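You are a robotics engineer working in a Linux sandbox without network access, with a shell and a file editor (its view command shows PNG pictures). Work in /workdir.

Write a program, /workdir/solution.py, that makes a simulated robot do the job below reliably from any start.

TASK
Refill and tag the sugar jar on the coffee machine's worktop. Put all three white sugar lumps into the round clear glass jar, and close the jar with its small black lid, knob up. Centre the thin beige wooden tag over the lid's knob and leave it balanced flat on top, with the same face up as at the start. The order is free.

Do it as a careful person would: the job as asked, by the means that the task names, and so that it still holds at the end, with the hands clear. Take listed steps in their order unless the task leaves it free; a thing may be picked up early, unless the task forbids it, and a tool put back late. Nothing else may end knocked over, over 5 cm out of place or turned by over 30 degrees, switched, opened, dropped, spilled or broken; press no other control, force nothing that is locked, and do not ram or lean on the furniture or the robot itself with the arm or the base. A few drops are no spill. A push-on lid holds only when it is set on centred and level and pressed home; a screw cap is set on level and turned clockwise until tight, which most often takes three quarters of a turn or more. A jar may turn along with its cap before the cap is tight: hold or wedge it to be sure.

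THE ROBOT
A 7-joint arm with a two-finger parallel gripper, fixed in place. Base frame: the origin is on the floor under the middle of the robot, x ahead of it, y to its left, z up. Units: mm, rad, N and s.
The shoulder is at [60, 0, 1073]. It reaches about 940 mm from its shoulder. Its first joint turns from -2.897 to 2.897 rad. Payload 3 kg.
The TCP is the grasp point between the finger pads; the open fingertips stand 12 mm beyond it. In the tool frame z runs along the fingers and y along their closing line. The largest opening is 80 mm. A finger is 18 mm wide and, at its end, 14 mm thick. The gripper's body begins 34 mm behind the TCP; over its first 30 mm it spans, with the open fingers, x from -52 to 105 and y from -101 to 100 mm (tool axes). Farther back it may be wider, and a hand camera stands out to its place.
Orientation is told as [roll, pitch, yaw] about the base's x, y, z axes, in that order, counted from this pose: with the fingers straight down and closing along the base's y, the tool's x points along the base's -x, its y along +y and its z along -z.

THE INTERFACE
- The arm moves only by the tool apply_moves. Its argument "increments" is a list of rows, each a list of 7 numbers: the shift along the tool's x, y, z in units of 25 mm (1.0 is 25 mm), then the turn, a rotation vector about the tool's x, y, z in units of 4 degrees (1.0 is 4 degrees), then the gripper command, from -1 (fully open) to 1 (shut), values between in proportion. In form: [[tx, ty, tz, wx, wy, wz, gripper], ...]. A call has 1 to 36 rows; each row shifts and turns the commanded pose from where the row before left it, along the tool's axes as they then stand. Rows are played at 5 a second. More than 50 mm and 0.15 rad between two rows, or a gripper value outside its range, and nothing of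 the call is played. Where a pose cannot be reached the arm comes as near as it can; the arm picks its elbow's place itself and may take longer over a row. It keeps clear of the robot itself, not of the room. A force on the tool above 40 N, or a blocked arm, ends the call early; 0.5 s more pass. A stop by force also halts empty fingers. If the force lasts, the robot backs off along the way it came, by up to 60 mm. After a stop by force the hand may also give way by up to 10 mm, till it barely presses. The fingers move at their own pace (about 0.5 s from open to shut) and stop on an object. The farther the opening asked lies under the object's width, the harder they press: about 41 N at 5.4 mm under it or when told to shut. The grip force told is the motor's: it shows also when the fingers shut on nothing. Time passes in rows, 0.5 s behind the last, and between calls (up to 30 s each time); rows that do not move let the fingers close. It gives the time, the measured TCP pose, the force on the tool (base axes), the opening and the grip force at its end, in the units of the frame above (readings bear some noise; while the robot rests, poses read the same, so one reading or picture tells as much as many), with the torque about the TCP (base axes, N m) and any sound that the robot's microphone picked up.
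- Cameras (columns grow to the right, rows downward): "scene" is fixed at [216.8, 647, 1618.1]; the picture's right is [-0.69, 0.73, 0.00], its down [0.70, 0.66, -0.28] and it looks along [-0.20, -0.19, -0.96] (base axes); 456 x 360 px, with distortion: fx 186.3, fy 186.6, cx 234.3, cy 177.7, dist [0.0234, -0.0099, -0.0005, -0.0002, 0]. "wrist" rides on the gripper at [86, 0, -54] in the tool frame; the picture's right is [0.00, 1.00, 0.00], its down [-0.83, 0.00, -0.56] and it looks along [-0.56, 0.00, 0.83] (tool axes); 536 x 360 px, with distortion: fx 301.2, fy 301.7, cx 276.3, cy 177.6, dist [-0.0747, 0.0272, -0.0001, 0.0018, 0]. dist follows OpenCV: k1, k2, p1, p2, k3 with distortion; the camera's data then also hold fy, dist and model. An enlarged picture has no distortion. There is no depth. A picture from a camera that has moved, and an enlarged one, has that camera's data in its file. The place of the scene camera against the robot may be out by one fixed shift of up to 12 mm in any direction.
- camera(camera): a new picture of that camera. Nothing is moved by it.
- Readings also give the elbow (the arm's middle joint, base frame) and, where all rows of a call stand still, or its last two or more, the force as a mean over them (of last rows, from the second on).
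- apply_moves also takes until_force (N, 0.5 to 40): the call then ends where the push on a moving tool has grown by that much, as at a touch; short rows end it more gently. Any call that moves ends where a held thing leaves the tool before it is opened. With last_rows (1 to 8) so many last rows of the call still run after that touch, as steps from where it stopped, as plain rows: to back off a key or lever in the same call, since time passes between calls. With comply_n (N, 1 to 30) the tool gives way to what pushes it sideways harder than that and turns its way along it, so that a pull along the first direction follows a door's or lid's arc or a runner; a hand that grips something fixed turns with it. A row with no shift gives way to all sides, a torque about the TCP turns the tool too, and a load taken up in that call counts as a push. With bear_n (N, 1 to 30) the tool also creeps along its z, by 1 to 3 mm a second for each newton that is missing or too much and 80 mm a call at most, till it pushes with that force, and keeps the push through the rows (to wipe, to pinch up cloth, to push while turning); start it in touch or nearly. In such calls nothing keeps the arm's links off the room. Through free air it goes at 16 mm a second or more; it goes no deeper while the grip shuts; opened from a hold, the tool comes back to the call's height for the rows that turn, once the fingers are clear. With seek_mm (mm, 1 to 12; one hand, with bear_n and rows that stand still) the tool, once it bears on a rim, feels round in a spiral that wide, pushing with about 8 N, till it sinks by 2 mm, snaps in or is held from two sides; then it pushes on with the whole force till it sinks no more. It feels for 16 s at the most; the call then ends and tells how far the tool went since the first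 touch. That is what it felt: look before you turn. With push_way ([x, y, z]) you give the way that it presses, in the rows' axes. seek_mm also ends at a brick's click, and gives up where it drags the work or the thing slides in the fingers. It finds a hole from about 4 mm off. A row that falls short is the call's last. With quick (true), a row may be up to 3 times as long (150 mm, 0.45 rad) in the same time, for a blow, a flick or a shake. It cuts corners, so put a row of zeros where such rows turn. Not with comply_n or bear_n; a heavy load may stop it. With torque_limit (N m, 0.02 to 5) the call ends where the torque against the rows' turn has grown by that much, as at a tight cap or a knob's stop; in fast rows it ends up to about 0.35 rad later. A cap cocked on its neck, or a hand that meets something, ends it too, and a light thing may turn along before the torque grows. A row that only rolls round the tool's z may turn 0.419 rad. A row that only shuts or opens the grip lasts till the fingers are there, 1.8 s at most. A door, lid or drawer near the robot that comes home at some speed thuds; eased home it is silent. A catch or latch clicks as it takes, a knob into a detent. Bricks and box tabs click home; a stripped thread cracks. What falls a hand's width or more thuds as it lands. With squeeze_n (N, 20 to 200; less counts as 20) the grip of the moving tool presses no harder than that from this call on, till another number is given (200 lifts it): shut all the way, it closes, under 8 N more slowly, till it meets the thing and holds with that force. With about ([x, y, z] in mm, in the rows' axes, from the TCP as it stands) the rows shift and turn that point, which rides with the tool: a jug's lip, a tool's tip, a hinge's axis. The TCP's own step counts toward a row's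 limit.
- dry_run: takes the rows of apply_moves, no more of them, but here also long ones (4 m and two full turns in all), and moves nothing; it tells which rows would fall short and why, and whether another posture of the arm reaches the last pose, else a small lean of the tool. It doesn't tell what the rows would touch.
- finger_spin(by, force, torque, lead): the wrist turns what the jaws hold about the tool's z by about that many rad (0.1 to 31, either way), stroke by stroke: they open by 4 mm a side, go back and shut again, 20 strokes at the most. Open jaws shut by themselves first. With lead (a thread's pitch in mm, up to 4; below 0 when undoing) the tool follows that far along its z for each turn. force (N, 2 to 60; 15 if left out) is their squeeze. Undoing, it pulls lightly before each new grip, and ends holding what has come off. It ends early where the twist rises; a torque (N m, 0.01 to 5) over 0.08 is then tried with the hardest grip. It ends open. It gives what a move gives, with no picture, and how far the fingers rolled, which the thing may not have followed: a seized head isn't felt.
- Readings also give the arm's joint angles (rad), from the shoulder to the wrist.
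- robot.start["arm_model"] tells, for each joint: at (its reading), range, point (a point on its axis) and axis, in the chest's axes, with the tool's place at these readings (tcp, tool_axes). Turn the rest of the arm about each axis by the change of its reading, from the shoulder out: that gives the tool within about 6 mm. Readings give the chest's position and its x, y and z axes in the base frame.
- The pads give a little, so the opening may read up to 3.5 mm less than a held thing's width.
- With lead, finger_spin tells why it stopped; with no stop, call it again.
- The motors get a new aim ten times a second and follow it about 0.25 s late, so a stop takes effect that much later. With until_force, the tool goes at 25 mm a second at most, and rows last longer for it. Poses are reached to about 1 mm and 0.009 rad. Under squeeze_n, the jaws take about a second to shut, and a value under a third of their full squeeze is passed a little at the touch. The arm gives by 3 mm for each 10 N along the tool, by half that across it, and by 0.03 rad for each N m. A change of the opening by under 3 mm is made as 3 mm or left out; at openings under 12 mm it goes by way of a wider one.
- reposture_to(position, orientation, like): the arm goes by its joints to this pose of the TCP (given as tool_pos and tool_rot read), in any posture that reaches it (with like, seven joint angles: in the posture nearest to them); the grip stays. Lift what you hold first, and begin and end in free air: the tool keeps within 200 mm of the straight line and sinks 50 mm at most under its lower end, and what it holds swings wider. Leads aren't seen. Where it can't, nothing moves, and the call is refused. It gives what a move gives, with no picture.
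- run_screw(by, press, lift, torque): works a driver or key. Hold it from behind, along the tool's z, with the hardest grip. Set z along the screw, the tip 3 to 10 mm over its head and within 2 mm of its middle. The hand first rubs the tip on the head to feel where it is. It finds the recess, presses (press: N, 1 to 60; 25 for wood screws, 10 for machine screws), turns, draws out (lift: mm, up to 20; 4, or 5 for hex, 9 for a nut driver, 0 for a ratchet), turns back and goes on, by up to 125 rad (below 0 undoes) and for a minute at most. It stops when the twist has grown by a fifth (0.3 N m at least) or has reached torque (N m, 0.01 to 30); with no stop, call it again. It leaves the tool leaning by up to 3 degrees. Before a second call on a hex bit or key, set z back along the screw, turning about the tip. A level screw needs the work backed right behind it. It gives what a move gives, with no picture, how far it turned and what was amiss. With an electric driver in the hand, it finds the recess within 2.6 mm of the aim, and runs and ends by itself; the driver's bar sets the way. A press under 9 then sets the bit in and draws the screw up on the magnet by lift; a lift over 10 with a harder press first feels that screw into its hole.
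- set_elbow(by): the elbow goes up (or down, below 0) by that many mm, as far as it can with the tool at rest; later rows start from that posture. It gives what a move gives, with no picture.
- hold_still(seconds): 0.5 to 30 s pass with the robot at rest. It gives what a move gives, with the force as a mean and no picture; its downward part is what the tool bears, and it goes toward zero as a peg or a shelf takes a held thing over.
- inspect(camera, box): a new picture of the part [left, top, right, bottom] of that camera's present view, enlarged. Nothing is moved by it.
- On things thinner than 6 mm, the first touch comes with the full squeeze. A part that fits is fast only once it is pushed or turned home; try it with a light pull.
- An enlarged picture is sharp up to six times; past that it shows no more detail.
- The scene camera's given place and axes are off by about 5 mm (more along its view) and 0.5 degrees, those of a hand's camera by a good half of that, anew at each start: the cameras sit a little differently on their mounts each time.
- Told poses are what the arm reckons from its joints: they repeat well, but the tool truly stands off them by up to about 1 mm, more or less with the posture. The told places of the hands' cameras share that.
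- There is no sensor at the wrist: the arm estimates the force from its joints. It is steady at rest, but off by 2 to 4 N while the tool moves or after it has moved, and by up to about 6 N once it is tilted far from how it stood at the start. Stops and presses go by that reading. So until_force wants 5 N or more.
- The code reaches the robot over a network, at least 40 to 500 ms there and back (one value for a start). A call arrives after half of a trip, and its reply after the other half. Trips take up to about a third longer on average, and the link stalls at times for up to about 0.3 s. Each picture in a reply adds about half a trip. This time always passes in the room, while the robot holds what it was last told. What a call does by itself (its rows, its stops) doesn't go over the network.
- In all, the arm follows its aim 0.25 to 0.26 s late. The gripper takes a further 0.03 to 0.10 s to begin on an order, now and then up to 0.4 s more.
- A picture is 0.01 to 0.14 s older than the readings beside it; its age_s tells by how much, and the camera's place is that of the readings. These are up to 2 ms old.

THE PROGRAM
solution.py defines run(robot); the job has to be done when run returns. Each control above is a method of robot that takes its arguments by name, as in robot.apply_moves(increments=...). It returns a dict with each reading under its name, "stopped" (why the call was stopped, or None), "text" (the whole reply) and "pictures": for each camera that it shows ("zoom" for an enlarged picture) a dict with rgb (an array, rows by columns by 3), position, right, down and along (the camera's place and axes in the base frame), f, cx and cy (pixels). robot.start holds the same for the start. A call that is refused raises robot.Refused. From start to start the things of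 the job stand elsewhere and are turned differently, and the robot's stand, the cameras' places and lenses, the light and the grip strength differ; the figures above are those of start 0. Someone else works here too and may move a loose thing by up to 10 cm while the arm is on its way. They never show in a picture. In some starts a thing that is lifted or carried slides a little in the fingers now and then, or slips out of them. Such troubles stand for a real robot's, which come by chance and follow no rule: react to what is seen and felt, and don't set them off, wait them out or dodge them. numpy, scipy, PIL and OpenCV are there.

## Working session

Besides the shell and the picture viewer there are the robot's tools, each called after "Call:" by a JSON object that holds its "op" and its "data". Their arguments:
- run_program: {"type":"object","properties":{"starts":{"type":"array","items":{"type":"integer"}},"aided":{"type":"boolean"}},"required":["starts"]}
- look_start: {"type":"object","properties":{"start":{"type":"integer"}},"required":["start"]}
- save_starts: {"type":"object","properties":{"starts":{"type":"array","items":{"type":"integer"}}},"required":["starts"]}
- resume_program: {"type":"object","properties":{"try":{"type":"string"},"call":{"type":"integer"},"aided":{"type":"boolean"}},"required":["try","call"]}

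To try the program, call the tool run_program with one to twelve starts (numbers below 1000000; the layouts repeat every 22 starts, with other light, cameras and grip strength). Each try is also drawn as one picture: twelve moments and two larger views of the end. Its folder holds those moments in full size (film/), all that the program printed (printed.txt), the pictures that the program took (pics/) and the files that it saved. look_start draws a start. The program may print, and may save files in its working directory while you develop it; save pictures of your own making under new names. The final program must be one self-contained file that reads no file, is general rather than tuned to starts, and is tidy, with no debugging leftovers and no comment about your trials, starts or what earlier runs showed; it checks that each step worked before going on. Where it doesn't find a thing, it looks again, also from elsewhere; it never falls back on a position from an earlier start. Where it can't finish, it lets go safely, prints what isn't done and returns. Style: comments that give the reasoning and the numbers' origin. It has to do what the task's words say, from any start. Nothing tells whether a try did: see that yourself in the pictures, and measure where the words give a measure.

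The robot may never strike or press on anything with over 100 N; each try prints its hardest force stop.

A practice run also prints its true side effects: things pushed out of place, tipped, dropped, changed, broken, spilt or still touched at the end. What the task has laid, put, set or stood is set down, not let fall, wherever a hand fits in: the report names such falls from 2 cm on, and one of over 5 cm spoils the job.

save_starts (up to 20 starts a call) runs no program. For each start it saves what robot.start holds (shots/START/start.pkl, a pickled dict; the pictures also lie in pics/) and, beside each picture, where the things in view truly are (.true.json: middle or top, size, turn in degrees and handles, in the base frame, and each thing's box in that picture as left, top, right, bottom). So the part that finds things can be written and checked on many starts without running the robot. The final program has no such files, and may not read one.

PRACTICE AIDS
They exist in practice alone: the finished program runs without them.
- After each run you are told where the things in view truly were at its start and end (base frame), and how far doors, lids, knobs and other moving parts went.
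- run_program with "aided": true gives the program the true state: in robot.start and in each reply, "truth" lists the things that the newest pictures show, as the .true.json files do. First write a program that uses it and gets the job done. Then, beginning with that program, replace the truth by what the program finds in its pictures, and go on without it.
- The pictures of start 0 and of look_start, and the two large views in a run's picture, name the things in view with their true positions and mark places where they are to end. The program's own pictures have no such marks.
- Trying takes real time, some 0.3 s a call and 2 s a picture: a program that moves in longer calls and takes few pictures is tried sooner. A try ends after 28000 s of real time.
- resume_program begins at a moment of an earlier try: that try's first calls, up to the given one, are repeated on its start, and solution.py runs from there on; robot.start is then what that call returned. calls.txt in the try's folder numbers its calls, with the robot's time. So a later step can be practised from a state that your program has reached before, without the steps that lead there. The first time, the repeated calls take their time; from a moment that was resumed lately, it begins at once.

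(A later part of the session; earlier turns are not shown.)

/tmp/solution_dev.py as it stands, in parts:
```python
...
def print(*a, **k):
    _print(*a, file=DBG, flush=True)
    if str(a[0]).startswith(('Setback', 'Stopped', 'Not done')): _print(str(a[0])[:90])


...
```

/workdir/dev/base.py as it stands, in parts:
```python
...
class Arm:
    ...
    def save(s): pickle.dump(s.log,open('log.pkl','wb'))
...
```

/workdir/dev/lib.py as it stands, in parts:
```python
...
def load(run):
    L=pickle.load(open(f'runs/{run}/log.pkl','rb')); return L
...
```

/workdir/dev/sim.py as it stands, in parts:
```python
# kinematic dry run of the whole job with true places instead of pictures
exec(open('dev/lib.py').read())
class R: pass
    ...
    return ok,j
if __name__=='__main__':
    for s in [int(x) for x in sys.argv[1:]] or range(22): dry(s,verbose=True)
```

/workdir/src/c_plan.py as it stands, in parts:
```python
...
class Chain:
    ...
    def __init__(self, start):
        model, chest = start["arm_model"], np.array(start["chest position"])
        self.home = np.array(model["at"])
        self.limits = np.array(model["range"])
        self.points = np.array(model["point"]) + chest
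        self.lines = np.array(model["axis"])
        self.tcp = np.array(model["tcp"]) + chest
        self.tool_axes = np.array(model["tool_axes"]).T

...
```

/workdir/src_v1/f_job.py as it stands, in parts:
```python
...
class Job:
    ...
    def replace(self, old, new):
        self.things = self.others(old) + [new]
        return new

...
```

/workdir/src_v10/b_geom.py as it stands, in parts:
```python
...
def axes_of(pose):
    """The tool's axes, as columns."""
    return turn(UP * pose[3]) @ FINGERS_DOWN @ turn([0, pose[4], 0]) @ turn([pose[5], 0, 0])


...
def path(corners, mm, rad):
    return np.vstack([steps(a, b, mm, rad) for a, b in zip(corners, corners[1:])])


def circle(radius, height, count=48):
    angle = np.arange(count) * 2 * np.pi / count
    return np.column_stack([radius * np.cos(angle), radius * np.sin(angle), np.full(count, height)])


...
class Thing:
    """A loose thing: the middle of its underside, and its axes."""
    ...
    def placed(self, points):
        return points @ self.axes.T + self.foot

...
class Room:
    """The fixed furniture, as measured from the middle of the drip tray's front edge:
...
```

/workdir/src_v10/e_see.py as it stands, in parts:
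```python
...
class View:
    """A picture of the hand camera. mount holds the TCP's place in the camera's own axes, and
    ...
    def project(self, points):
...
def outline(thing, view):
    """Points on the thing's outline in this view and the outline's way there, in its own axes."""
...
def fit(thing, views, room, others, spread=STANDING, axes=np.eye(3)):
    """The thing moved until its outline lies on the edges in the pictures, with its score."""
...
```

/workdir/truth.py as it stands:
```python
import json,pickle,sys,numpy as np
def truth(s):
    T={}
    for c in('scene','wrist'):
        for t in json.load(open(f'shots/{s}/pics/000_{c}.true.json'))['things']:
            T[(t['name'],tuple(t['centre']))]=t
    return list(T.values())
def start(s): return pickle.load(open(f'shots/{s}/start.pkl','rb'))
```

```bash
cd /workdir && cat src/f_job.py | head -420
```

```text
# ------------------------------------------------------------------------------------- the job

# Places to look over the worktop from: u, v, h, yaw from facing the wall, pitch. The first three
# show all of it; the others look behind things, and vary the posture for the calibration.
LOOKOUTS = [(0, -230, 365, 0, 0), (170, -170, 300, 0.7, 0), (-170, -190, 300, -0.7, 0),
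            (-170, -60, 230, 0, 0.3), (-30, -180, 200, 0, -0.35), (190, -60, 230, 0, 0.3)]
ZERO = np.zeros(6)
# For each kind: the opening to come with, the squeeze, and the widths that tell of a good hold.
GRIPS = {"lump": (30, 20, (9, 22)), "lid": (36, 35, (13, 20)), "tag": (62, 20, (43, 51))}
# For each kind: the height at which it is let go in or on the jar, and the hover above that.
# The fingers widen behind their pads and would meet the rim with the TCP 19 mm below it, so they
# go 12 mm deep with a lump. From higher hovers the wrist would reach the wall cupboard.
SEATS = {"lump": (JAR_H - 12, 65), "lid": (SEAT_H, 40), "tag": (KNOB_H, 27)}
LEANS = (0, -0.15, 0.15, -0.3, 0.3)     # pitches that gain reach, or room beside the brewer
# Shifts that take the hand out from under the brewer's overhang, in the room's axes.
ASIDES = np.array([(0, -70, 0), (70, 0, 0), (-70, 0, 0), (0, -130, 0)])
IN_PLACE = 46       # a jar that has had to give way ends within this of its place
PERCH = COASTER_R - 8   # a tag whose middle is this far out on the coaster still lies firmly

# A way to work somewhere: how awkward it is, the opening, and its poses from a hover on.
Way = collections.namedtuple("Way", "cost opening poses")


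def way_down(cost, opening, pose, room):
    """The way along the fingers, with a halt 30 mm short of the pose."""
    hover = backed(pose, max(room.top + HOVER - pose[2], 30))
    return Way(cost, opening, [hover, backed(pose, 30), pose])


def entries(poses, room):
    """A way's poses as they are; then, in case the brewer overhangs them, with the hand coming
    down before or beside the halt and sliding in from there, 10 mm lower."""
    yield poses
    if len(poses) == 3:
        hover, halt, last = poses
        for aside in ASIDES @ room.axes.T:
            low = backed(halt, -10)
            yield [shifted(hover, aside), shifted(low, aside), low, last]


def raised(tag, room):
    """Whether the tag lies flat on something that lets the fingers reach past it."""
    return tag.foot[2] > room.top + COASTER_H - 2 and tag.tilt < 0.06


def grasps(thing, room, leans=None):
    """The ways to take the thing squarely, with these leans; without them, in any manner."""
    opening = GRIPS[thing.kind][0]
    period = {"lump": np.pi / 2, "tag": np.pi, "lid": np.pi / 6}[thing.kind]
    turns, skews = np.arange(0, 2 * np.pi - 0.1, period), [0]
    manners = [(0, opening, 0, 0, 0)]   # cost, opening, roll, and the shifts ahead and aside
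    # The heights, above its underside, of the part to take and of the fingertips.
    aim, tips = (LID_H - 10, 20) if thing.kind == "lid" else (thing.size[2] / 2, 3)
    if thing.kind == "tag":     # down to the worktop, also from the coaster
        tips = max(room.top - thing.foot[2], -COASTER_H)
    if leans is None:
        leans = np.linspace(-0.7, 0.7, 15)      # beyond that the hand's body meets the worktop
        if thing.kind == "lump":
            # Up to 0.4 rad askew, the shutting pads turn a thing square to themselves.
            skews = [0, -0.2, 0.2, -0.4, 0.4]
            # With more roll the higher pad would pass over the lump. In a corner the hand may
            # also come wide open and off centre: one finger then rakes the lump in.
            manners += [(0.4, opening, roll, 0, 0) for roll in (-0.1, 0.1)]
            manners += [(1, 80, 0, 0, aside) for aside in (-28, 28)]
        elif thing.kind == "tag":
            skews = [0, -0.2, 0.2, -0.4, 0.4]
            manners = [(abs(ahead) / 50, 72, 0, ahead, 0) for ahead in (0, -28, 28)]
    elif thing.kind == "tag" and raised(thing, room):
        # Past the coaster's edge. Shifted ahead, the hand keeps the whole tag in its picture.
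        manners = [(ahead / 20, 56, 0, ahead, 0) for ahead in (0, 11, 14, 17, 22)]
    ways = []
    for side, skew, pitch, manner in itertools.product(turns, skews, leans, manners):
        cost, opening, roll, ahead, aside = manner
        yaw = (room.facing if thing.kind == "lid" else thing.yaw) + side
        pose = np.r_[thing.foot + turn(UP * yaw) @ [ahead, 0, 0], yaw + skew, pitch, roll]
        axes = axes_of(pose)
        # The part to take comes to lie 4 mm from the pads' ends, or as near that as can be.
        pose = shifted(pose, UP * aim - axes[:, 2] * (TIP - 4) + axes[:, 1] * aside)
        pose[2] = thing.foot[2] + tips - (fingers(opening) @ axes[2]).min()
        cost += abs(pitch) + 1.5 * abs(skew) + 0.1 * abs(wrap(yaw - room.facing))
        ways.append(way_down(cost, opening, pose, room))
    return ways


def pushes(jar, shift, parts):
    """The ways to slide the jar, with or without its lid. The open fingers cradle its wall, so it
    follows even a little askew; their friction keeps it from tipping."""
    ways, opening = [], 75
    touching = np.sqrt(JAR_R ** 2 - (opening / 2) ** 2) + 9     # from the TCP to the jar's middle
    for askew, side, lean, height in itertools.product((0, -0.3, 0.3), (0, np.pi), LEANS, (68, 78)):
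        bearing = np.arctan2(shift[1], shift[0]) + askew
        ahead = turn(UP * bearing)[:, 0]
        touch = np.r_[jar.foot - ahead * touching + UP * height, bearing + side, lean, 0]
        if min(part.distance(HAND @ axes_of(touch).T + touch[:3]).min() for part in parts) > 4:
            start = shifted(touch, -ahead * 11)
            ways.append(Way(abs(askew) + abs(lean) + height / 50, opening,
                            [shifted(start, UP * (HOVER - height)), start, touch,
                             shifted(touch, shift)]))
    return ways


def pose_over(place, yaw, held):
    """The pose at which a held thing (given for the ZERO pose) stands level on the place."""
    x, y, z = FINGERS_DOWN @ held.axes[:, 2]
    pose = np.array([0, 0, 0, yaw, np.arctan2(x, np.hypot(y, z)), np.arctan(y / z)])
    return shifted(pose, place - held.carried(ZERO, pose).foot)


class Job:
    TRIES = 12

    def __init__(self, robot):
        self.robot = robot
        self.arm = Arm(robot)
        self.chain = Chain(robot.start)
        self.mount = None
        self.room = None
        self.things = []        # what stands about, as last seen
        self.held = None        # what is in the fingers, as it would lie with the hand at ZERO
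        self.goal = ZERO        # where the latest way ends ...
        self.spoilt = []        # ... and where those ended that led to a setback
        self.alarms = []        # where the jar was unexpectedly seen
        self.home = None        # where the jar stood at first ...
        self.astray = 0.0       # ... and how far from there the hand has left it
        self.filled = self.perchings = 0
        self.closed = self.tagged = False

    # ---- what is known

    def all(self, kind):
        return [thing for thing in self.things if thing.kind == kind]

    def the(self, kind):
        if not self.all(kind):
            raise Trouble(f"the {kind} isn't to be seen")
        return self.all(kind)[0]

    def others(self, *things):
        return [other for other in self.things if other not in things]

    def on_jar(self, thing):
        return thing.foot[2] > self.room.top + JAR_H / 2

    def jar_things(self):
        """The jar, and the lid if that is on it."""
        return [self.the("jar")] + [lid for lid in self.all("lid") if self.on_jar(lid)]

    def from_home(self, jar):
        return np.linalg.norm(jar.foot - self.home)

    # ---- looking

    def look(self, box=None):
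        self.arm.rest()
        reply = (self.robot.camera(camera="wrist") if box is None
                 else self.robot.inspect(camera="wrist", box=box))
        picture, = reply["pictures"].values()
        return View(picture, self.arm.pose, self.arm.opening, self.mount)

    def first_views(self):
        """The start's picture; then, for as long as asked, pictures all round."""
        arm = self.arm
        yield View(self.robot.start["pictures"]["wrist"], arm.pose, arm.opening, self.mount)
        # Nothing is known of the room yet. So the hand draws back toward the shoulder, stays
        # high, and turns about the wrist, 200 mm above it.
        shoulder = self.chain.points[0]
        x, y, _ = arm.pose[:3] - shoulder
        bearing, reach = np.arctan2(y, x), np.hypot(x, y)
        wrist = arm.pose[:3] + UP * 200 - np.array([x, y, 0]) * np.clip(1 - 400 / reach, 0, 0.15)
        for pitch, turns in ((-0.3, (0, 0.8, 1.6, -0.8, -1.6)), (0.1, (-1.2, -0.4, 0.4, 1.2))):
            for yaw in bearing + np.array(turns):
                pose = backed(np.r_[wrist, yaw, pitch, 0], -200)
                pose[3] += 2 * np.pi * np.round((arm.pose[3] - yaw) / (2 * np.pi))
                if (self.chain.follow(arm.joints, steps(arm.pose, pose, 30, 0.2))
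                        and arm.can_sweep([pose])):
                    arm.sweep([pose])
                    yield self.look()
                    yield self.look([134, 70, 402, 250])    # far off, the bars blur unless enlarged

    def find_room(self):
        for view in self.first_views():
            frame = Room(np.r_[view.pose[:2], USUAL_TOP], 0)
            self.room, score = find_grille([view], frame, 760, np.arange(0, np.pi, 0.06), 2)
            # Other things match by up to 0.35.
            if score > 0.45:
                break
        else:
            raise Trouble("the coffee machine isn't to be seen")
        views = self.look_over()
        self.room, _ = find_grille(views, self.room, 110, np.arange(-0.07, 0.07, 0.01), 1)
        self.take_stock(views)
        views += self.look_round(LOOKOUTS[3:])
        self.mount, self.room.origin[2] = calibrate(views, self.room)
        self.room, _ = find_grille(views, self.room, 90, np.arange(-0.03, 0.03, 0.003), 0.5)
        self.take_stock(views)

    def look_round(self, lookouts):
        """The views from those of the lookouts that the arm can reach."""
        views = []
        for u, v, h, yaw, pitch in lookouts:
            pose = np.r_[self.room.at(u, v, h), self.room.facing + yaw, pitch, 0]
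            route = self.planner(self.things).route(self.arm.joints, self.arm.pose, pose)
            if route and self.arm.can_sweep(route[0]):
                self.arm.sweep(route[0])
                views.append(self.look())
        return views

    def look_over(self):
        views = self.look_round(LOOKOUTS[:3])
        if not views:
            raise Trouble("there is no way to look over the worktop")
        return views

    def find_jar(self, views):
        """The open jar; or, if it was last seen closed, the jar and its lid; or nothing."""
        if any(map(self.on_jar, self.all("lid"))):
            return self.find_closed_jar(views)
        return find("jar", views, self.room, [])[:1]

    def find_closed_jar(self, views):
        for lid in find_lid(views, self.room, SEAT_H):
            lid = fit(lid, views, self.room, [])    # the glass has to show round it
            if lid and lid.score > SURE["lid"]:
                return [Thing("jar", lid.foot - UP * SEAT_H), lid]
        return []

    def take_stock(self, views):
        room = self.room
        jars = find("jar", views, room, [])[:1]
        self.closed = self.closed and not jars      # a lid that sits right hides the rim
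        coasters = find("coaster", views, room, jars)[:1]
        lids, beside_jar = [], [view.past(*jars) for view in views]
        for lid in [] if self.closed else find_lid(beside_jar, room, COASTER_H / 2):
            bare = any(lid.apart(coaster) > COASTER_R for coaster in coasters)
            lids = find_lid(beside_jar, room, 0 if bare else COASTER_H, lid)
        things = (jars + lids if jars and lids else self.find_closed_jar(views) or jars + lids)
        tags = find_tag(views, room, things, coasters)
        if not things and any(map(self.on_jar, self.all("lid"))):
            # The tag may hide the lid. The jar is measured anew before anything is put on it.
            things = self.jar_things()
        things += coasters + tags
        lumps = [lump for lump in find("lump", views, room, things)
                 if all(thing.distance(lump.foot + UP * 6) > 3 for thing in things)]
        # From afar a lump's turn is up to 0.15 rad off, so a close measurement is kept.
        known = [lump for lump in self.all("lump") if lump.close]
        self.things = things + [next((old for old in known if old.apart(lump) < 3), lump)
                                for lump in lumps]
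        if self.home is None and self.mount is not None and self.all("jar"):
            self.home = self.the("jar").foot

    def survey(self):
        """Looks everything over anew; if the count is wrong, from more places."""
        views = self.look_over()
        self.take_stock(views)
        if (not all(self.all(kind) for kind in ("jar", "lid", "tag"))
                or len(self.all("lump")) != max(3 - self.filled, 0)):
            behind = [(u, v + 70, HOVER, yaw, 0) for yaw in (-1.4, 1.4)
                      for u, v, _ in (self.room.local(jar.foot) for jar in self.all("jar"))]
            self.take_stock(views + self.look_round(LOOKOUTS[3:] + behind))

    def confirm(self, thing, view):
        """Measures the thing again where it was last seen."""
        beside = [other for other in self.things if other.apart(thing) > 20]
        if thing.kind == "lid" and not self.on_jar(thing):
            level = thing.foot[2] - self.room.top
            found, = find_lid([view.past(self.the("jar"))], self.room, level, thing) or [None]
        else:
            found = fit(thing, [view], self.room, beside)
        if found is None or found.score < 0.8 * SURE[thing.kind]:
            seen = view.sees(thing.placed(outline(thing, view)[0]), self.room, beside)
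            if seen.mean() < 0.7 or thing.kind == "lump" and in_glare(thing, view):
                return thing
            thing.close = False
            raise Trouble(f"the {thing.kind} is no longer where it was")
        found.close = True
        self.things = self.others(thing) + [found]
        return found

    def mind_jar(self, view):
        """The jar is the one loose thing that is tall enough to be in the hand's way. Seen aslant,
        other rings in the glass may pass for its rim, so the same alarm is raised only once."""
        old, found = self.jar_things(), self.find_jar([self.past_load(view)])
        if (found and 8 < found[0].apart(old[0]) < 130
                and all(found[0].apart(alarm) > 8 for alarm in self.alarms)):
            self.alarms.append(found[0])
            self.things = self.others(*old) + found
            raise Trouble("the jar is no longer where it was")

    def past_load(self, view):
        return view.past(self.held.carried(ZERO, view.pose)) if self.held else view

    def hides_jar(self, view):
        """Whether the load leaves less than a quarter of the rim or lid in view."""
        top = self.jar_things()[-1]
        return self.past_load(view).sees(top.placed(outline(top, view)[0]), self.room,
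                                         []).mean() < 0.25

    def peek(self):
        """A view of the jar past the load: from a little ahead, aside or above."""
        pose = self.arm.pose
        choices = [[shifted(pose, turn(UP * pose[3]) @ shift)]
                   for shift in ((30, 0, 5), (0, 40, 5), (0, -40, 5), (0, 0, 45))]
        self.arm.go(*self.first_clear(choices, []))
        return self.look()

    def measure_jar(self, view):
        """Measures the jar by its rim, or by its lid. Returns whether it stood where expected."""
        old = self.jar_things()
        found = fit(old[-1], [self.past_load(view)], self.room, [])
        if found is None or found.score < 0.8 * SURE[found.kind]:
            return False
        self.things = self.others(*old) + [found]
        if found.kind == "lid":
            self.things.append(Thing("jar", found.foot - UP * SEAT_H))
        return True

    def check_jar(self, view):
        if not self.measure_jar(view):
            raise Trouble("the jar is no longer where it was")

    def seek_jar(self):
        """Looks for the jar from higher up, with the load kept over the worktop."""
        old = self.jar_things()
        u, v, _ = self.room.local(old[0].foot)
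        for lookout in ((u, min(v + 30, -40), 260, 0, 0.1), (u, -150, 260, 0, 0),
                        (u / 2, -120, 300, -u / 400, 0)):
            for view in self.look_round([lookout]):
                found = self.find_jar([self.past_load(view)])
                if found:
                    self.things = self.others(*old) + found
                    return
        raise Trouble("the jar isn't to be seen")

    def measure_held(self, view):
        """Where the load lies in the fingers now: it may have slid, or swung about the pads."""
        guess = self.held.carried(ZERO, view.pose)
        found = match_held(guess, view)
        if guess.kind == "lid":
            # The match is good to 2 mm and 4 degrees: within that, the grasp tells it better.
            if (np.linalg.norm(found.foot - guess.foot) < 2.5
                    and found.axes[:, 2] @ guess.axes[:, 2] > np.cos(0.1)):
                return
        elif found.score < 0.42:    # a tag that is there scores over 0.5
            raise Trouble("the tag isn't to be seen in the fingers")
        self.held = found.carried(view.pose, ZERO)

    # ---- planning

    def planner(self, things, opening=None):
        load = np.zeros((0, 3)) if self.held else None      # a lump lies within the fingers
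        if self.held and self.held.kind != "lump":
            x, y, _ = self.held.corners().max(0)
            load = self.held.placed(box_skin((-x, x), (-y, y), (0, 4), 12)) @ FINGERS_DOWN
        return Planner(self.chain, self.room, things, opening or self.arm.opening, load)

    def reaches(self, planner, pose):
        return any(planner.arm_gap(arrival, pose) > planner.TIGHT - 1
                   for _, arrival in planner.arrivals(self.arm.joints, self.arm.pose, pose))

    def fits(self, way, aims):
        """Whether hand and arm find room at the way's end."""
        planner, last = self.planner(self.others(*aims), way.opening), way.poses[-1]
        return planner.hand_gap(last) >= planner.TIGHT and self.reaches(planner, last)

    def doubt(self, way):
        """How often a like way has led to a setback: glare or a tight spot would do so again."""
        return sum(np.linalg.norm(change[:3]) < 30 and abs(wrap(change[3])) < 0.5
                   for change in (way.poses[-1] - pose for pose in self.spoilt))

    def plan(self, ways, things, aims, height=HOVER):
        """Finds the best way that the arm can reach and follow, touching none of the things but
        the aims. Returns the route to its hover, at least this high, and the way; or None."""
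        joints, here = self.arm.joints, self.arm.pose
        beside = [thing for thing in things if thing not in aims]
        planners = {opening: self.planner(beside, opening) for opening in {w.opening for w in ways}}
        queue = sorted((way.cost + self.doubt(way), number, False)
                       for number, way in enumerate(ways))
        while queue:
            cost, number, weighed = heapq.heappop(queue)
            way = ways[number]
            close, last = planners[way.opening], way.poses[-1]
            if not weighed:
                # Each mm of gap that is missing to 16 mm counts like 2 degrees of lean.
                gap = close.hand_gap(last)
                if gap >= close.TIGHT:
                    heapq.heappush(queue, (cost + 0.035 * max(16 - gap, 0), number, True))
            elif self.reaches(close, last):
                for poses in entries(way.poses, self.room):
                    line = np.vstack([poses[0], path(poses, 15, 1)])
                    if all(close.hand_gap(pose) >= close.TIGHT for pose in line[::-1]):
                        far = self.planner(things, way.opening)
                        route = far.route(joints, here, poses[0], height)
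                        if route and close.clear(route[1], line) is not None:
                            return route[0], way._replace(poses=poses)
        return None

    def approach(self, plan):
        """Goes to the plan's hover, and returns its way."""
        if plan is None:
            raise Trouble("the hand finds no room")
        route, way = plan
        self.goal = way.poses[-1]
        if not self.held:
            self.arm.grip(way.opening)
        self.arm.sweep(route, 15 if self.held else 30)      # slowly, so that no load is flung
        return way

    def first_clear(self, choices, aims):
        """The first of these lists of poses that the arm can follow from here. Having been
        corrected after a closer look, they may use up half of the least gap."""
        arm, planner = self.arm, self.planner(self.others(*aims))
        for corners in choices:
            poses = path([arm.pose, *map(arm.near, corners)], 15, 0.1)
            if planner.clear(arm.joints, poses, planner.TIGHT / 2) is not None:
                return corners
        raise Trouble("the hand's way is no longer clear")

    def plan_seat(self, load, things):
        """The plan for putting this load (given for the ZERO pose) into or onto the jar."""
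        room, (height, hover), opening = self.room, SEATS[load.kind], GRIPS[load.kind][0]
```

```bash
cd /workdir && cat > dev/pads.py <<'EOF'
import sys; sys.path.insert(0,'dev')
exec(open('dev/lib.py').read())
import json
from PIL import Image
def picview(path):
    j=json.load(open(path.replace('.png','.json'))); j['rgb']=np.array(Image.open(path).convert('RGB'))
    cam=np.column_stack([j['right'],j['down'],j['along']])
    # nominal mount
    M=np.array([[0,1,0],[-.829,0,-.559],[-.559,0,.829]]).T
    ax=cam@M.T
    u,_,vt=np.linalg.svd(ax); ax=u@vt
    tcp=np.array(j['position'])-ax@[86,0,-54]
    yaw=np.arctan2(-ax[1,0],-ax[0,0])
    return j,np.r_[tcp,yaw,0,0],ax
if __name__=='__main__':
    tiles=[]
    for p in sorted(glob.glob(f'runs/{sys.argv[1]}/pics/*_wrist.png'))[:7]:
        j,pose,ax=picview(p); v=View(j,pose,80)
        room=Room([0,0,0],0)
        pads=fit(Thing("pads",pose[:3],axes_of(pose)),[v],room,[],np.array([5,5,5,.003,.0002,.0002]),axes_of(pose))
        print(p,np.abs(ax-axes_of(pose)).max().round(3),pads.score,(pads.foot-pose[:3])@axes_of(pose))
        im=cv2.resize(j['rgb'],None,fx=3,fy=3,interpolation=cv2.INTER_CUBIC)
        for t,c in ((Thing("pads",pose[:3],axes_of(pose)),(255,0,0)),(pads,(0,255,0))):
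            for q in v.project(t.placed(outline(t,v)[0])): cv2.circle(im,tuple(int(a) for a in q*3+1),1,c,-1)
        tiles.append(im[780:])
    Image.fromarray(np.vstack(tiles[:4])).save('/tmp/pads.png')
EOF
python3 dev/pads.py 043_start153
```

```text
runs/043_start153/pics/000_wrist.png 0.004 0.14285714285714285 [ 2.25 -0.88  6.27]
runs/043_start153/pics/005_wrist.png 0.005 0.125 [ 2.12 -2.86  7.15]
runs/043_start153/pics/009_wrist.png 0.002 0.23214285714285715 [ 4.09 -1.67  0.01]
runs/043_start153/pics/015_wrist.png 0.003 0.14285714285714285 [ 3.83 -1.69  2.53]
runs/043_start153/pics/020_wrist.png 0.29 0.10714285714285714 [ 2.45 -2.02  3.32]
runs/043_start153/pics/025_wrist.png 0.346 0.30357142857142855 [ 5.16 -1.78  0.42]
runs/043_start153/pics/030_wrist.png 0.29 0.35714285714285715 [-0.83  2.16 -4.75]
```

View /tmp/pads.png

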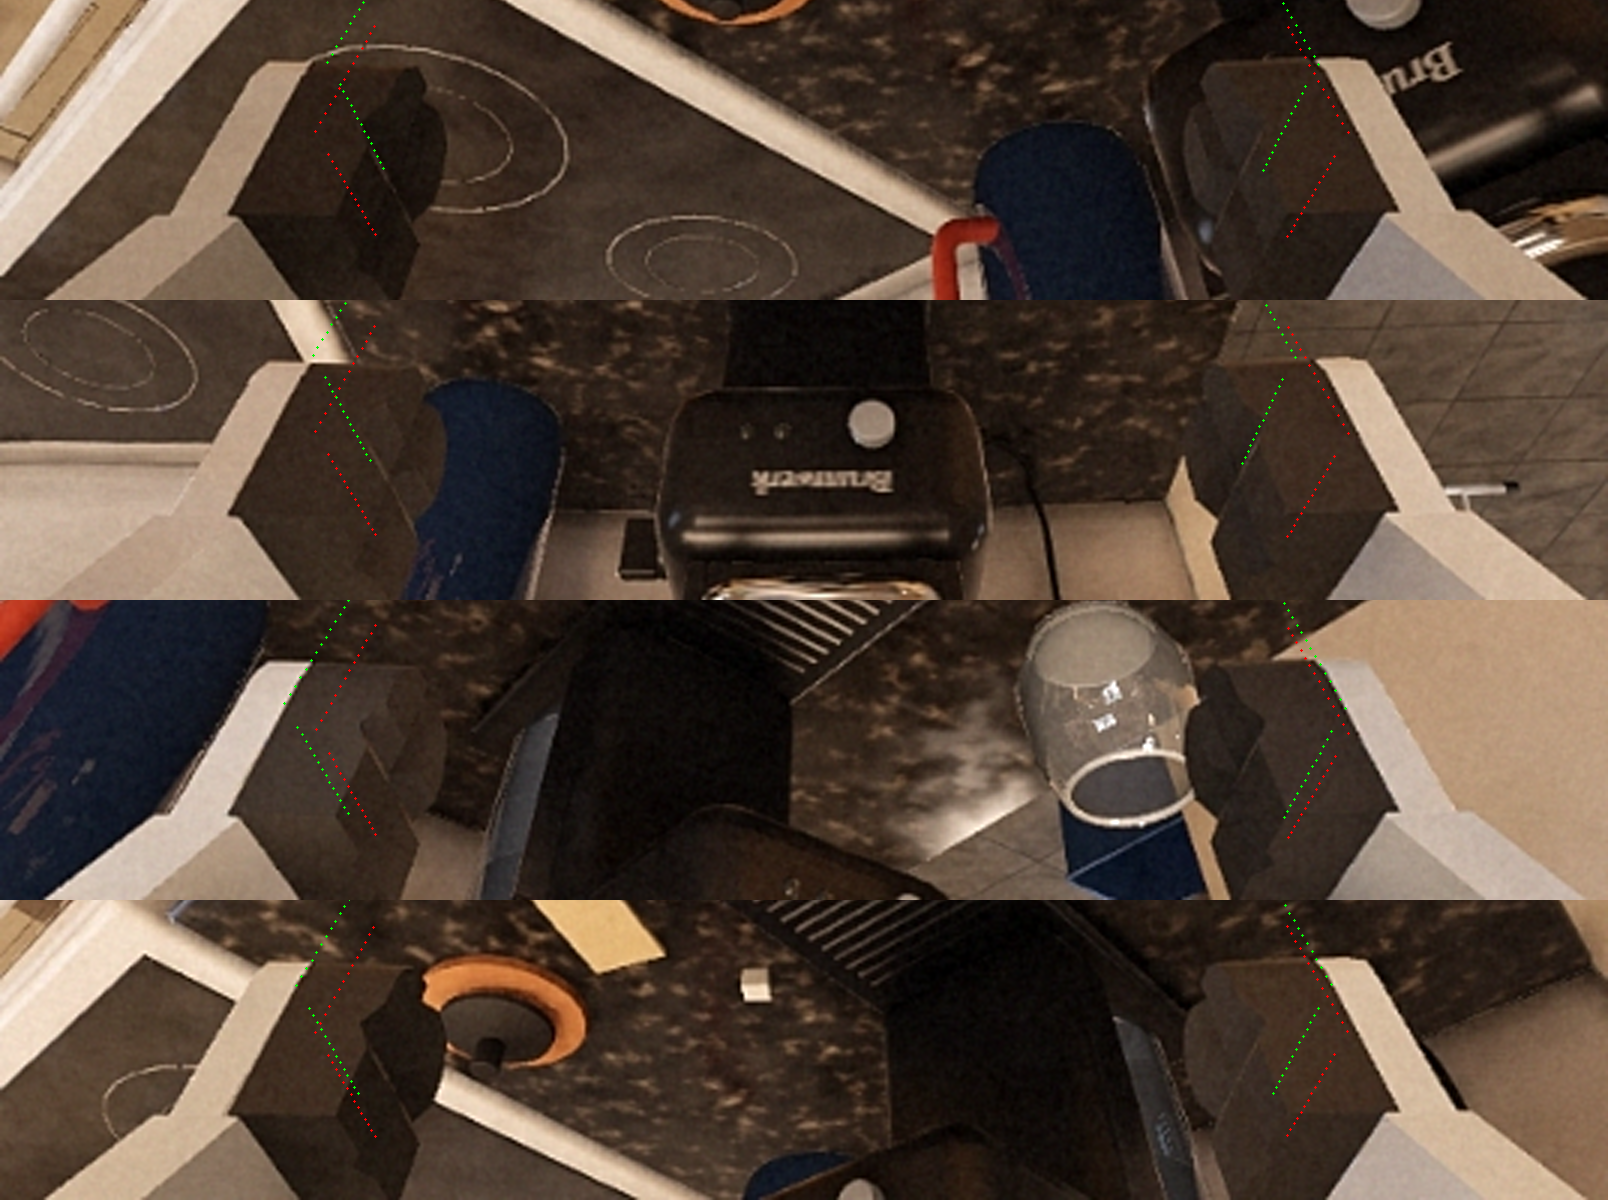

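Call:
{"op": "save_starts", "data": {"starts": [153,144,1000,1001,1002,1003,1004,1005,1006,1007,1008,1009,1010,1011,1012,1013,1014,1015,1016,1017]}}

```text
shots/153: start.pkl, pics/000_scene.true.json, pics/000_wrist.true.json
shots/144: start.pkl, pics/000_scene.true.json, pics/000_wrist.true.json
shots/1000: start.pkl, pics/000_scene.true.json, pics/000_wrist.true.json
shots/1001: start.pkl, pics/000_scene.true.json, pics/000_wrist.true.json
shots/1002: start.pkl, pics/000_scene.true.json, pics/000_wrist.true.json
shots/1003: start.pkl, pics/000_scene.true.json, pics/000_wrist.true.json
shots/1004: start.pkl, pics/000_scene.true.json, pics/000_wrist.true.json
shots/1005: start.pkl, pics/000_scene.true.json, pics/000_wrist.true.json
shots/1006: start.pkl, pics/000_scene.true.json, pics/000_wrist.true.json
shots/1007: start.pkl, pics/000_scene.true.json, pics/000_wrist.true.json
shots/1008: start.pkl, pics/000_scene.true.json, pics/000_wrist.true.json
shots/1009: start.pkl, pics/000_scene.true.json, pics/000_wrist.true.json
shots/1010: start.pkl, pics/000_scene.true.json, pics/000_wrist.true.json
shots/1011: start.pkl, pics/000_scene.true.json, pics/000_wrist.true.json
shots/1012: start.pkl, pics/000_scene.true.json, pics/000_wrist.true.json
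shots/1013: start.pkl, pics/000_scene.true.json, pics/000_wrist.true.json
shots/1014: start.pkl, pics/000_scene.true.json, pics/000_wrist.true.json
shots/1015: start.pkl, pics/000_scene.true.json, pics/000_wrist.true.json
shots/1016: start.pkl, pics/000_scene.true.json, pics/000_wrist.true.json
shots/1017: start.pkl, pics/000_scene.true.json, pics/000_wrist.true.json
```

```bash
cd /workdir && sed -n 420,800p src/f_job.py
```

```text
        room, (height, hover), opening = self.room, SEATS[load.kind], GRIPS[load.kind][0]
        jar, = [thing for thing in things if thing.kind == "jar"]
        place = jar.foot + UP * height
        ways = []
        for yaw in room.facing + np.arange(-8, 8) * np.pi / 8:
            # Edges show best with the dark worktop, not the floor, behind jar and load.
            behind = room.inset(place + turn(UP * yaw)[:, 0] * 150)
            cost = 0.1 * abs(yaw - room.facing) - min(behind, 60) / 600
            # With a lump it is the hand that has to be centred, and it may lean as it likes.
            poses = ([np.r_[place, yaw, lean, 0] for lean in LEANS] if load.kind == "lump"
                     else [pose_over(place, yaw, load)])
            ways += [Way(cost + abs(pose[4]), opening, [shifted(pose, UP * hover), pose])
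                     for pose in poses]
        return self.plan(ways, things, [jar, *filter(self.on_jar, things)])

    def settable(self, thing, way, things):
        """Whether the thing, taken this way, can be set on the jar. The arm will stand
        differently by then, so it has to do a little lower and higher too."""
        return all(self.plan_seat(thing.carried(shifted(way.poses[-1], UP * mm), ZERO), things)
                   for mm in (-2, 4))

    def plan_grasp(self, thing, things):
        if thing.kind == "lump":
            return self.plan(grasps(thing, self.room), things, [thing])
        for lean in LEANS:
            plan = self.plan(grasps(thing, self.room, [lean]), things, [thing])
            if plan and self.settable(thing, plan[1], things):
                return plan
        return None

    def plan_put_down(self):
        """The plan for setting the load down in the open, so that it is easy to take again."""
        room, ways = self.room, []
        for u, v in itertools.product(range(-200, 300, 50), (-120, -70)):
            place = room.at(u, v, 0)
            gap = min([thing.distance(place) for thing in self.things if thing.kind != "jar"]
                      + [jar.distance(place) - 70 for jar in self.all("jar")]
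                      + [room.distance(place)])
            if gap > 55:
                for yaw in room.facing + np.arange(-4, 4) * np.pi / 4:
                    cost = abs(u) / 300 + abs(yaw - room.facing) / 3 - min(gap, 100) / 100
                    ways.append(way_down(cost, self.arm.opening + 14,
                                         pose_over(place, yaw, self.held), room))
        return self.plan(ways, self.things, [])

    def plan_perch(self, bearing):
        """The plan for laying the tag across the coaster's edge, near this bearing from its middle.
        It comes in lengthwise and low: should it slip, it can't land on its other face."""
        coaster, ways = self.the("coaster"), []
        for yaw in bearing + np.arange(-6, 7) * 0.3:
            outward = turn(UP * yaw)[:, 0]
            pose = pose_over(coaster.foot + outward * PERCH + UP * COASTER_H, yaw, self.held)
            outside = shifted(pose, outward * 55 + UP * 22)
            if self.room.inset(outside[:3]) > 60:
                ways.append(Way(abs(yaw - bearing), GRIPS["tag"][0], [outside, pose]))
        return self.plan(ways, self.things, [coaster], 0)

    # ---- taking and carrying

    def raise_elbow(self):
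        """Move by move the elbow drifts aside, till the shoulder is at its limits. So it is set
        upright again now and then, in the free air before the worktop."""
        arm = self.arm
        if abs(arm.joints[2]) > 0.6 and self.look_round([(0, -260, 300, 0, 0)]):
            x, y, _ = arm.pose[:3] - self.chain.points[0]
            arm.reposture([np.arctan2(y, x), arm.joints[1], 0, arm.joints[3], 0, *arm.joints[5:]])

    def slidable(self, parts, shift, beside):
        """Whether the jar's way is free, and the hand can push it along there."""
        length = np.linalg.norm(shift)
        wall = np.vstack([parts[0].placed(circle(JAR_R + 5, 2)) + shift * mm / length
                          for mm in np.arange(length, min(20, length / 2), -25)])
        gaps = [self.room.inset(wall), self.room.distance(wall)]
        return (np.min(gaps + [other.distance(wall) for other in beside]) > 0
                and self.plan(pushes(parts[0], shift, parts), beside + parts, parts) is not None)

    def jar_takes(self, kind, things):
        """Whether the hand finds room over the jar with this kind. The tag needs the most."""
        if kind == "lump":
            return self.plan_seat(Thing(kind, np.zeros(3)), things) is not None
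        tag = Thing("tag", self.room.origin)
        return any(self.settable(tag, grasps(tag, self.room, [lean])[0], things) for lean in LEANS)

    def plan_return(self, parts, beside):
        """The shift that takes the jar to its place, or else to 25 mm from there; or None."""
        for shift in self.home - parts[0].foot + np.vstack([np.zeros(3), circle(25, 0, 8)]):
            if (np.linalg.norm(shift) > 10 and self.slidable(parts, shift, beside)
                    and self.jar_takes("tag", beside + [part.changed(shift) for part in parts])):
                return shift
        return None

    def plan_push(self, thing):
        """A short shift of the jar after which the hand fits in at the thing."""
        parts = self.jar_things()
        jar, beside = parts[0], self.others(*parts)
        taking = [way for way in grasps(thing, self.room) if self.fits(way, [thing, *parts])]
        away = np.arctan2(*(jar.foot - thing.foot)[1::-1])
        bearings = away + np.array(sorted(np.arange(-7, 8) * np.pi / 12, key=abs))
        shifts = [turn(UP * bearing)[:, 0] * mm for mm in (25, 44, 65) for bearing in bearings]
        if self.from_home(jar) > 20:
            shifts.insert(0, self.home - jar.foot)
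        for shift in sorted(shifts, key=lambda s: self.from_home(jar.changed(s)) > IN_PLACE):
            moved = [part.changed(shift) for part in parts]
            if (not self.slidable(parts, shift, beside)
                    or not self.plan(taking, beside + moved, [thing])):
                continue
            if self.from_home(moved[0]) <= IN_PLACE:
                if self.jar_takes("tag", beside + moved):
                    return shift
            # It may leave its place only for a lump: it can go back before it is closed.
            elif (thing.kind == "lump" and self.jar_takes("lump", beside + moved)
                  and self.plan_return(moved, self.others(thing, *parts)) is not None):
                return shift
        raise Trouble(f"the hand finds no room at the {thing.kind}")

    def return_jar(self):
        """Slides the jar back to its place. Returns whether there was a way to."""
        parts = self.jar_things()
        shift = self.plan_return(parts, self.others(*parts))
        if shift is not None:
            self.slide_jar(shift)
        return shift is not None

    def slide_jar(self, shift):
        arm, parts = self.arm, self.jar_things()
        plan = self.plan(pushes(parts[0], shift, parts), self.things, parts)
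        hover, start, touch, end = self.approach(plan).poses
        self.mind_jar(self.look())
        arm.go(start)
        for pose in (touch, end):
            arm.feel(pose, 15, 3)
        arm.grip(80)        # else the jar may stay wedged and come back with the fingers
        self.things = self.others(*parts) + [part.changed(shift) for part in parts]
        self.astray = self.from_home(self.the("jar"))
        for change in (start - touch, hover - start):
            arm.go(arm.pose + change)
        self.survey()
        self.astray = self.from_home(self.the("jar"))

    def take(self, thing, plan, stay_low=False):
        """Goes to the thing, measuring it twice on the way, and lifts it."""
        arm = self.arm
        _, squeeze, (narrowest, widest) = GRIPS[thing.kind]
        way = self.approach(plan)
        *entry, halt, grasp = way.poses
        halt = halt - grasp
        for corners in (entry[1:], []):
            view = self.look()
            if not self.on_jar(thing):
                self.mind_jar(view)
            old, thing = thing, self.confirm(thing, view)
            spin = 0 if thing.kind == "lid" else wrap(thing.yaw - old.yaw)
            # Where the hand has no room to follow a lump's turn, the pads make up for 0.2 rad.
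            spins = [spin, spin - np.clip(spin, -0.2, 0.2)] if thing.kind == "lump" else [spin]
            ends = [grasp + np.r_[thing.foot - old.foot, spin, 0, 0] for spin in spins]
            *corners, grasp = self.first_clear([[*corners, end + halt, end] for end in ends],
                                               [thing])
            for pose in corners:
                arm.go(pose)
        if thing.kind == "tag":
            # Each mm of hold on its edge counts, so the fingertips find the worktop by touch.
            arm.go(shifted(grasp, UP * 9))
            arm.touch(shifted(grasp, -UP * 4))
            if arm.pose[2] > grasp[2] + 3:
                raise Trouble("the fingers didn't come down beside the tag")
        elif arm.feel(grasp) and arm.pose[2] > grasp[2] + 2:
            raise Trouble(f"the fingers met something on the way to the {thing.kind}")
        held = thing.carried(arm.pose, ZERO)
        held.foot[1] = 0        # the fingers centre it as they shut
        arm.grip(0, squeeze_n=squeeze)
        if not narrowest < arm.opening < widest:
            arm.grip(way.opening)
            raise Trouble(f"the fingers didn't get the {thing.kind}")
        self.held, self.things = held, self.others(thing)
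        way_back = [arm.pose + halt, *map(arm.near, entry[::-1])]
        arm.sweep(way_back[:-1] if stay_low else way_back, 15)
        self.check_hold()

    def lay(self, pose, opening, beyond=10):
        """Lowers the load to where it bears, at most this far beyond the pose, and lets go."""
        arm = self.arm
        arm.touch(backed(pose, -beyond))
        if arm.pose[2] > pose[2] + 15:
            raise Trouble(f"the {self.held.kind} met something on its way down")
        self.things.append(self.held.carried(ZERO, pose))
        arm.grip(opening)
        self.held = None

    def put_down(self):
        """Sets the load on the worktop; there it comes to lie flat again."""
        arm = self.arm
        way = self.approach(self.plan_put_down())
        *entry, last = way.poses
        self.mind_jar(self.look())
        for pose in entry[1:]:
            arm.go(pose)
        self.lay(last, way.opening)
        arm.sweep([arm.near(pose) for pose in entry[::-1]], 10)

    def perch(self, tag):
        """On the worktop the pads get hold of only 2 mm of the tag's edge, so the least slide
        would drop it, perhaps onto the jar and over. It is therefore first laid across the
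        coaster's edge, where the fingers can reach past it. Returns whether that was done."""
        arm = self.arm
        if raised(tag, self.room) or not self.all("coaster") or self.perchings == self.TRIES:
            return False
        bearing = np.arctan2(*(tag.foot - self.the("coaster").foot)[1::-1])
        ways = [way._replace(cost=way.cost + 0.2 * abs(wrap(way.poses[-1][3] - bearing)))
                for way in grasps(tag, self.room, LEANS)]
        plan = self.plan(ways, self.things, [tag])
        if not plan:
            return False
        self.perchings += 1
        self.take(tag, plan, stay_low=True)
        self.approach(self.plan_perch(bearing))
        view = self.look()
        self.check_hold()
        self.measure_held(view)
        coaster = self.confirm(self.the("coaster"), self.past_load(view))
        place = coaster.foot + turn(UP * arm.pose[3]) @ [PERCH, 0, COASTER_H]
        pose = pose_over(place, arm.pose[3], self.held)
        arm.go(shifted(pose, UP * 12))
        # The fingertips are level with the tag's underside, and shouldn't press on the coaster.
        self.lay(pose, GRIPS["tag"][0], -1.5)
        self.withdraw()
        return True

    def fetch(self, kind):
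        """Takes the thing of this kind that is nearest to the jar; or, if the hand finds no room
        there, the next one. If it finds room at none, the thing or the jar has to give way."""
        for _ in range(6):
            self.raise_elbow()
            self.the(kind)
            # Someone may have moved the jar to where the hand doesn't fit in above it.
            if (self.from_home(self.the("jar")) > 20 and not self.jar_takes(kind, self.things)
                    and self.return_jar()):
                continue
            things = sorted(self.all(kind), key=self.the("jar").apart)
            if kind == "tag" and self.perch(things[0]):
                continue
            for thing in things:
                plan = self.plan_grasp(thing, self.things)
                if plan:
                    return self.take(thing, plan)
            plan = kind != "lump" and self.plan(grasps(thing, self.room), self.things, [thing])
            if plan:
                self.take(thing, plan)
                self.put_down()
                self.survey()
            else:
                self.slide_jar(self.plan_push(things[0]))
        raise Trouble(f"the hand finds no room at the {kind}")

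    def holding(self):
        return self.held is not None and self.arm.opening > GRIPS[self.held.kind][2][0]

    def check_hold(self):
        if not self.holding():
            raise Trouble(f"the {self.held.kind} has slipped out of the fingers")

    def bring(self):
        """Carries the load to its hover over the jar, wherever that is now, and measures both."""
        self.the("jar")
        for _ in range(4):
            self.approach(self.plan_seat(self.held, self.things))
            view = self.look()
            self.check_hold()
            if self.held.kind != "lump":
                self.measure_held(view)
            if self.measure_jar(self.peek() if self.hides_jar(view) else view):
                return
            self.spoilt.append(self.goal)
            self.seek_jar()
        raise Trouble("the jar doesn't stay in its place")

    def set_on_jar(self, force):
        """Centres the load over the jar and lowers it until it bears.
        Returns by how much it then stands too high."""
        arm, height = self.arm, SEATS[self.held.kind][0]
        self.bring()
        for _ in range(3):
            seat = pose_over(self.the("jar").foot + UP * height, arm.pose[3], self.held)
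            above, _ = self.first_clear([[shifted(seat, UP * 15), seat]], self.jar_things())
            arm.go(above)
            view = self.look()
            self.check_hold()
            self.measure_held(view)
            if self.held.kind == "tag" and not self.hides_jar(view):
                self.check_jar(view)
            load = self.held.carried(ZERO, arm.pose)
            if load.apart(self.the("jar")) < 1.2 and load.tilt < 0.04:
                break
        else:
            raise Trouble(f"the {load.kind} doesn't keep still in the fingers")
        seat = pose_over(self.the("jar").foot + UP * height, arm.pose[3], self.held)
        if not arm.touch(shifted(seat, -UP * 10), force):
            raise Trouble(f"the {load.kind} met nothing to stand on")
        return arm.pose[2] - seat[2]

    def let_go(self, by):
        rise = SEATS[self.held.kind][1]
        self.arm.grip(self.arm.opening + by)
        self.held = None
        self.arm.sweep([shifted(self.arm.pose, UP * 10)], 4)
        self.arm.sweep([shifted(self.arm.pose, UP * (rise - 10))], 15)

    def step_back(self):
        """Between the tag and the wall cupboard there may be less room than a route asks for.
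        So the hand leaves by whichever way to the air before the brewer is the roomiest."""
        arm, planner, here = self.arm, self.planner(self.things), self.arm.pose
        ways = [way for way in planner.ways_out(here)
                if way and self.room.local(way[-1][:3])[1] < -150]
        gaps = [planner.least_gap(arm.joints, path([here, *way], 15, 0.1)) for way in ways]
        if ways and max(gaps) > planner.TIGHT:
            arm.sweep(ways[np.argmax(gaps)], 15)

    # ---- the three steps

    def add_lump(self):
        arm = self.arm
        self.fetch("lump")
        self.bring()
        inside = np.r_[self.the("jar").foot + UP * SEATS["lump"][0], arm.pose[3:]]
        arm.go(shifted(inside, UP * 35))
        self.check_jar(self.look())
        inside[:2] = self.the("jar").foot[:2]
        if arm.feel(inside, 7, 3) and arm.pose[2] > inside[2] + 6:
            raise Trouble("the fingers met the jar's rim")
        self.check_hold()
        self.let_go(5)
        self.filled += 1

    def fill_jar(self):
        while self.all("lump"):
            self.add_lump()
            if not self.all("lump"):
                self.survey()   # none may be left on the worktop

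    def put_jar_back(self):
        if self.astray > IN_PLACE:
            self.raise_elbow()
            self.return_jar()
        if self.astray > IN_PLACE:
            raise Trouble("the jar didn't go back to its place")

    def close_jar(self):
        self.fetch("lid")
        # On the rim instead of in the mouth, the plug would stand 6 mm high.
        if self.set_on_jar(10) > 3.5:
            raise Trouble("the lid doesn't sink into the jar")
        rim = self.the("jar")
        self.things.append(Thing("lid", rim.foot + UP * SEAT_H))
        self.let_go(14)
        # The plug has 3.5 mm of play in the mouth.
        if not self.measure_jar(self.look()) or self.the("lid").apart(rim) > 4:
            raise Trouble("the lid doesn't sit in the jar's mouth")
        self.closed = True

    def place_tag(self):
        if not self.closed:
            self.close_jar()
        self.fetch("tag")
        if self.set_on_jar(6) > 4:
            raise Trouble("the tag doesn't lie on the knob")
        tag = Thing("tag", self.the("jar").foot + UP * KNOB_H,
                    turn(UP * self.held.carried(ZERO, self.arm.pose).yaw))
        self.things.append(tag)
        self.let_go(14)
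        view = self.look()
        self.step_back()
        tag = self.confirm(tag, view)
        if tag.score < SURE["tag"] or tag.apart(self.the("lid")) > 3:
            raise Trouble("the tag doesn't lie flat and centred")
        for view in self.look_round(LOOKOUTS[:1]):
            self.confirm(tag, view)
        self.tagged = True

    # ---- setbacks

    def withdraw(self):
        """Back along the fingers till their tips are above the jar. From under the brewer's
```

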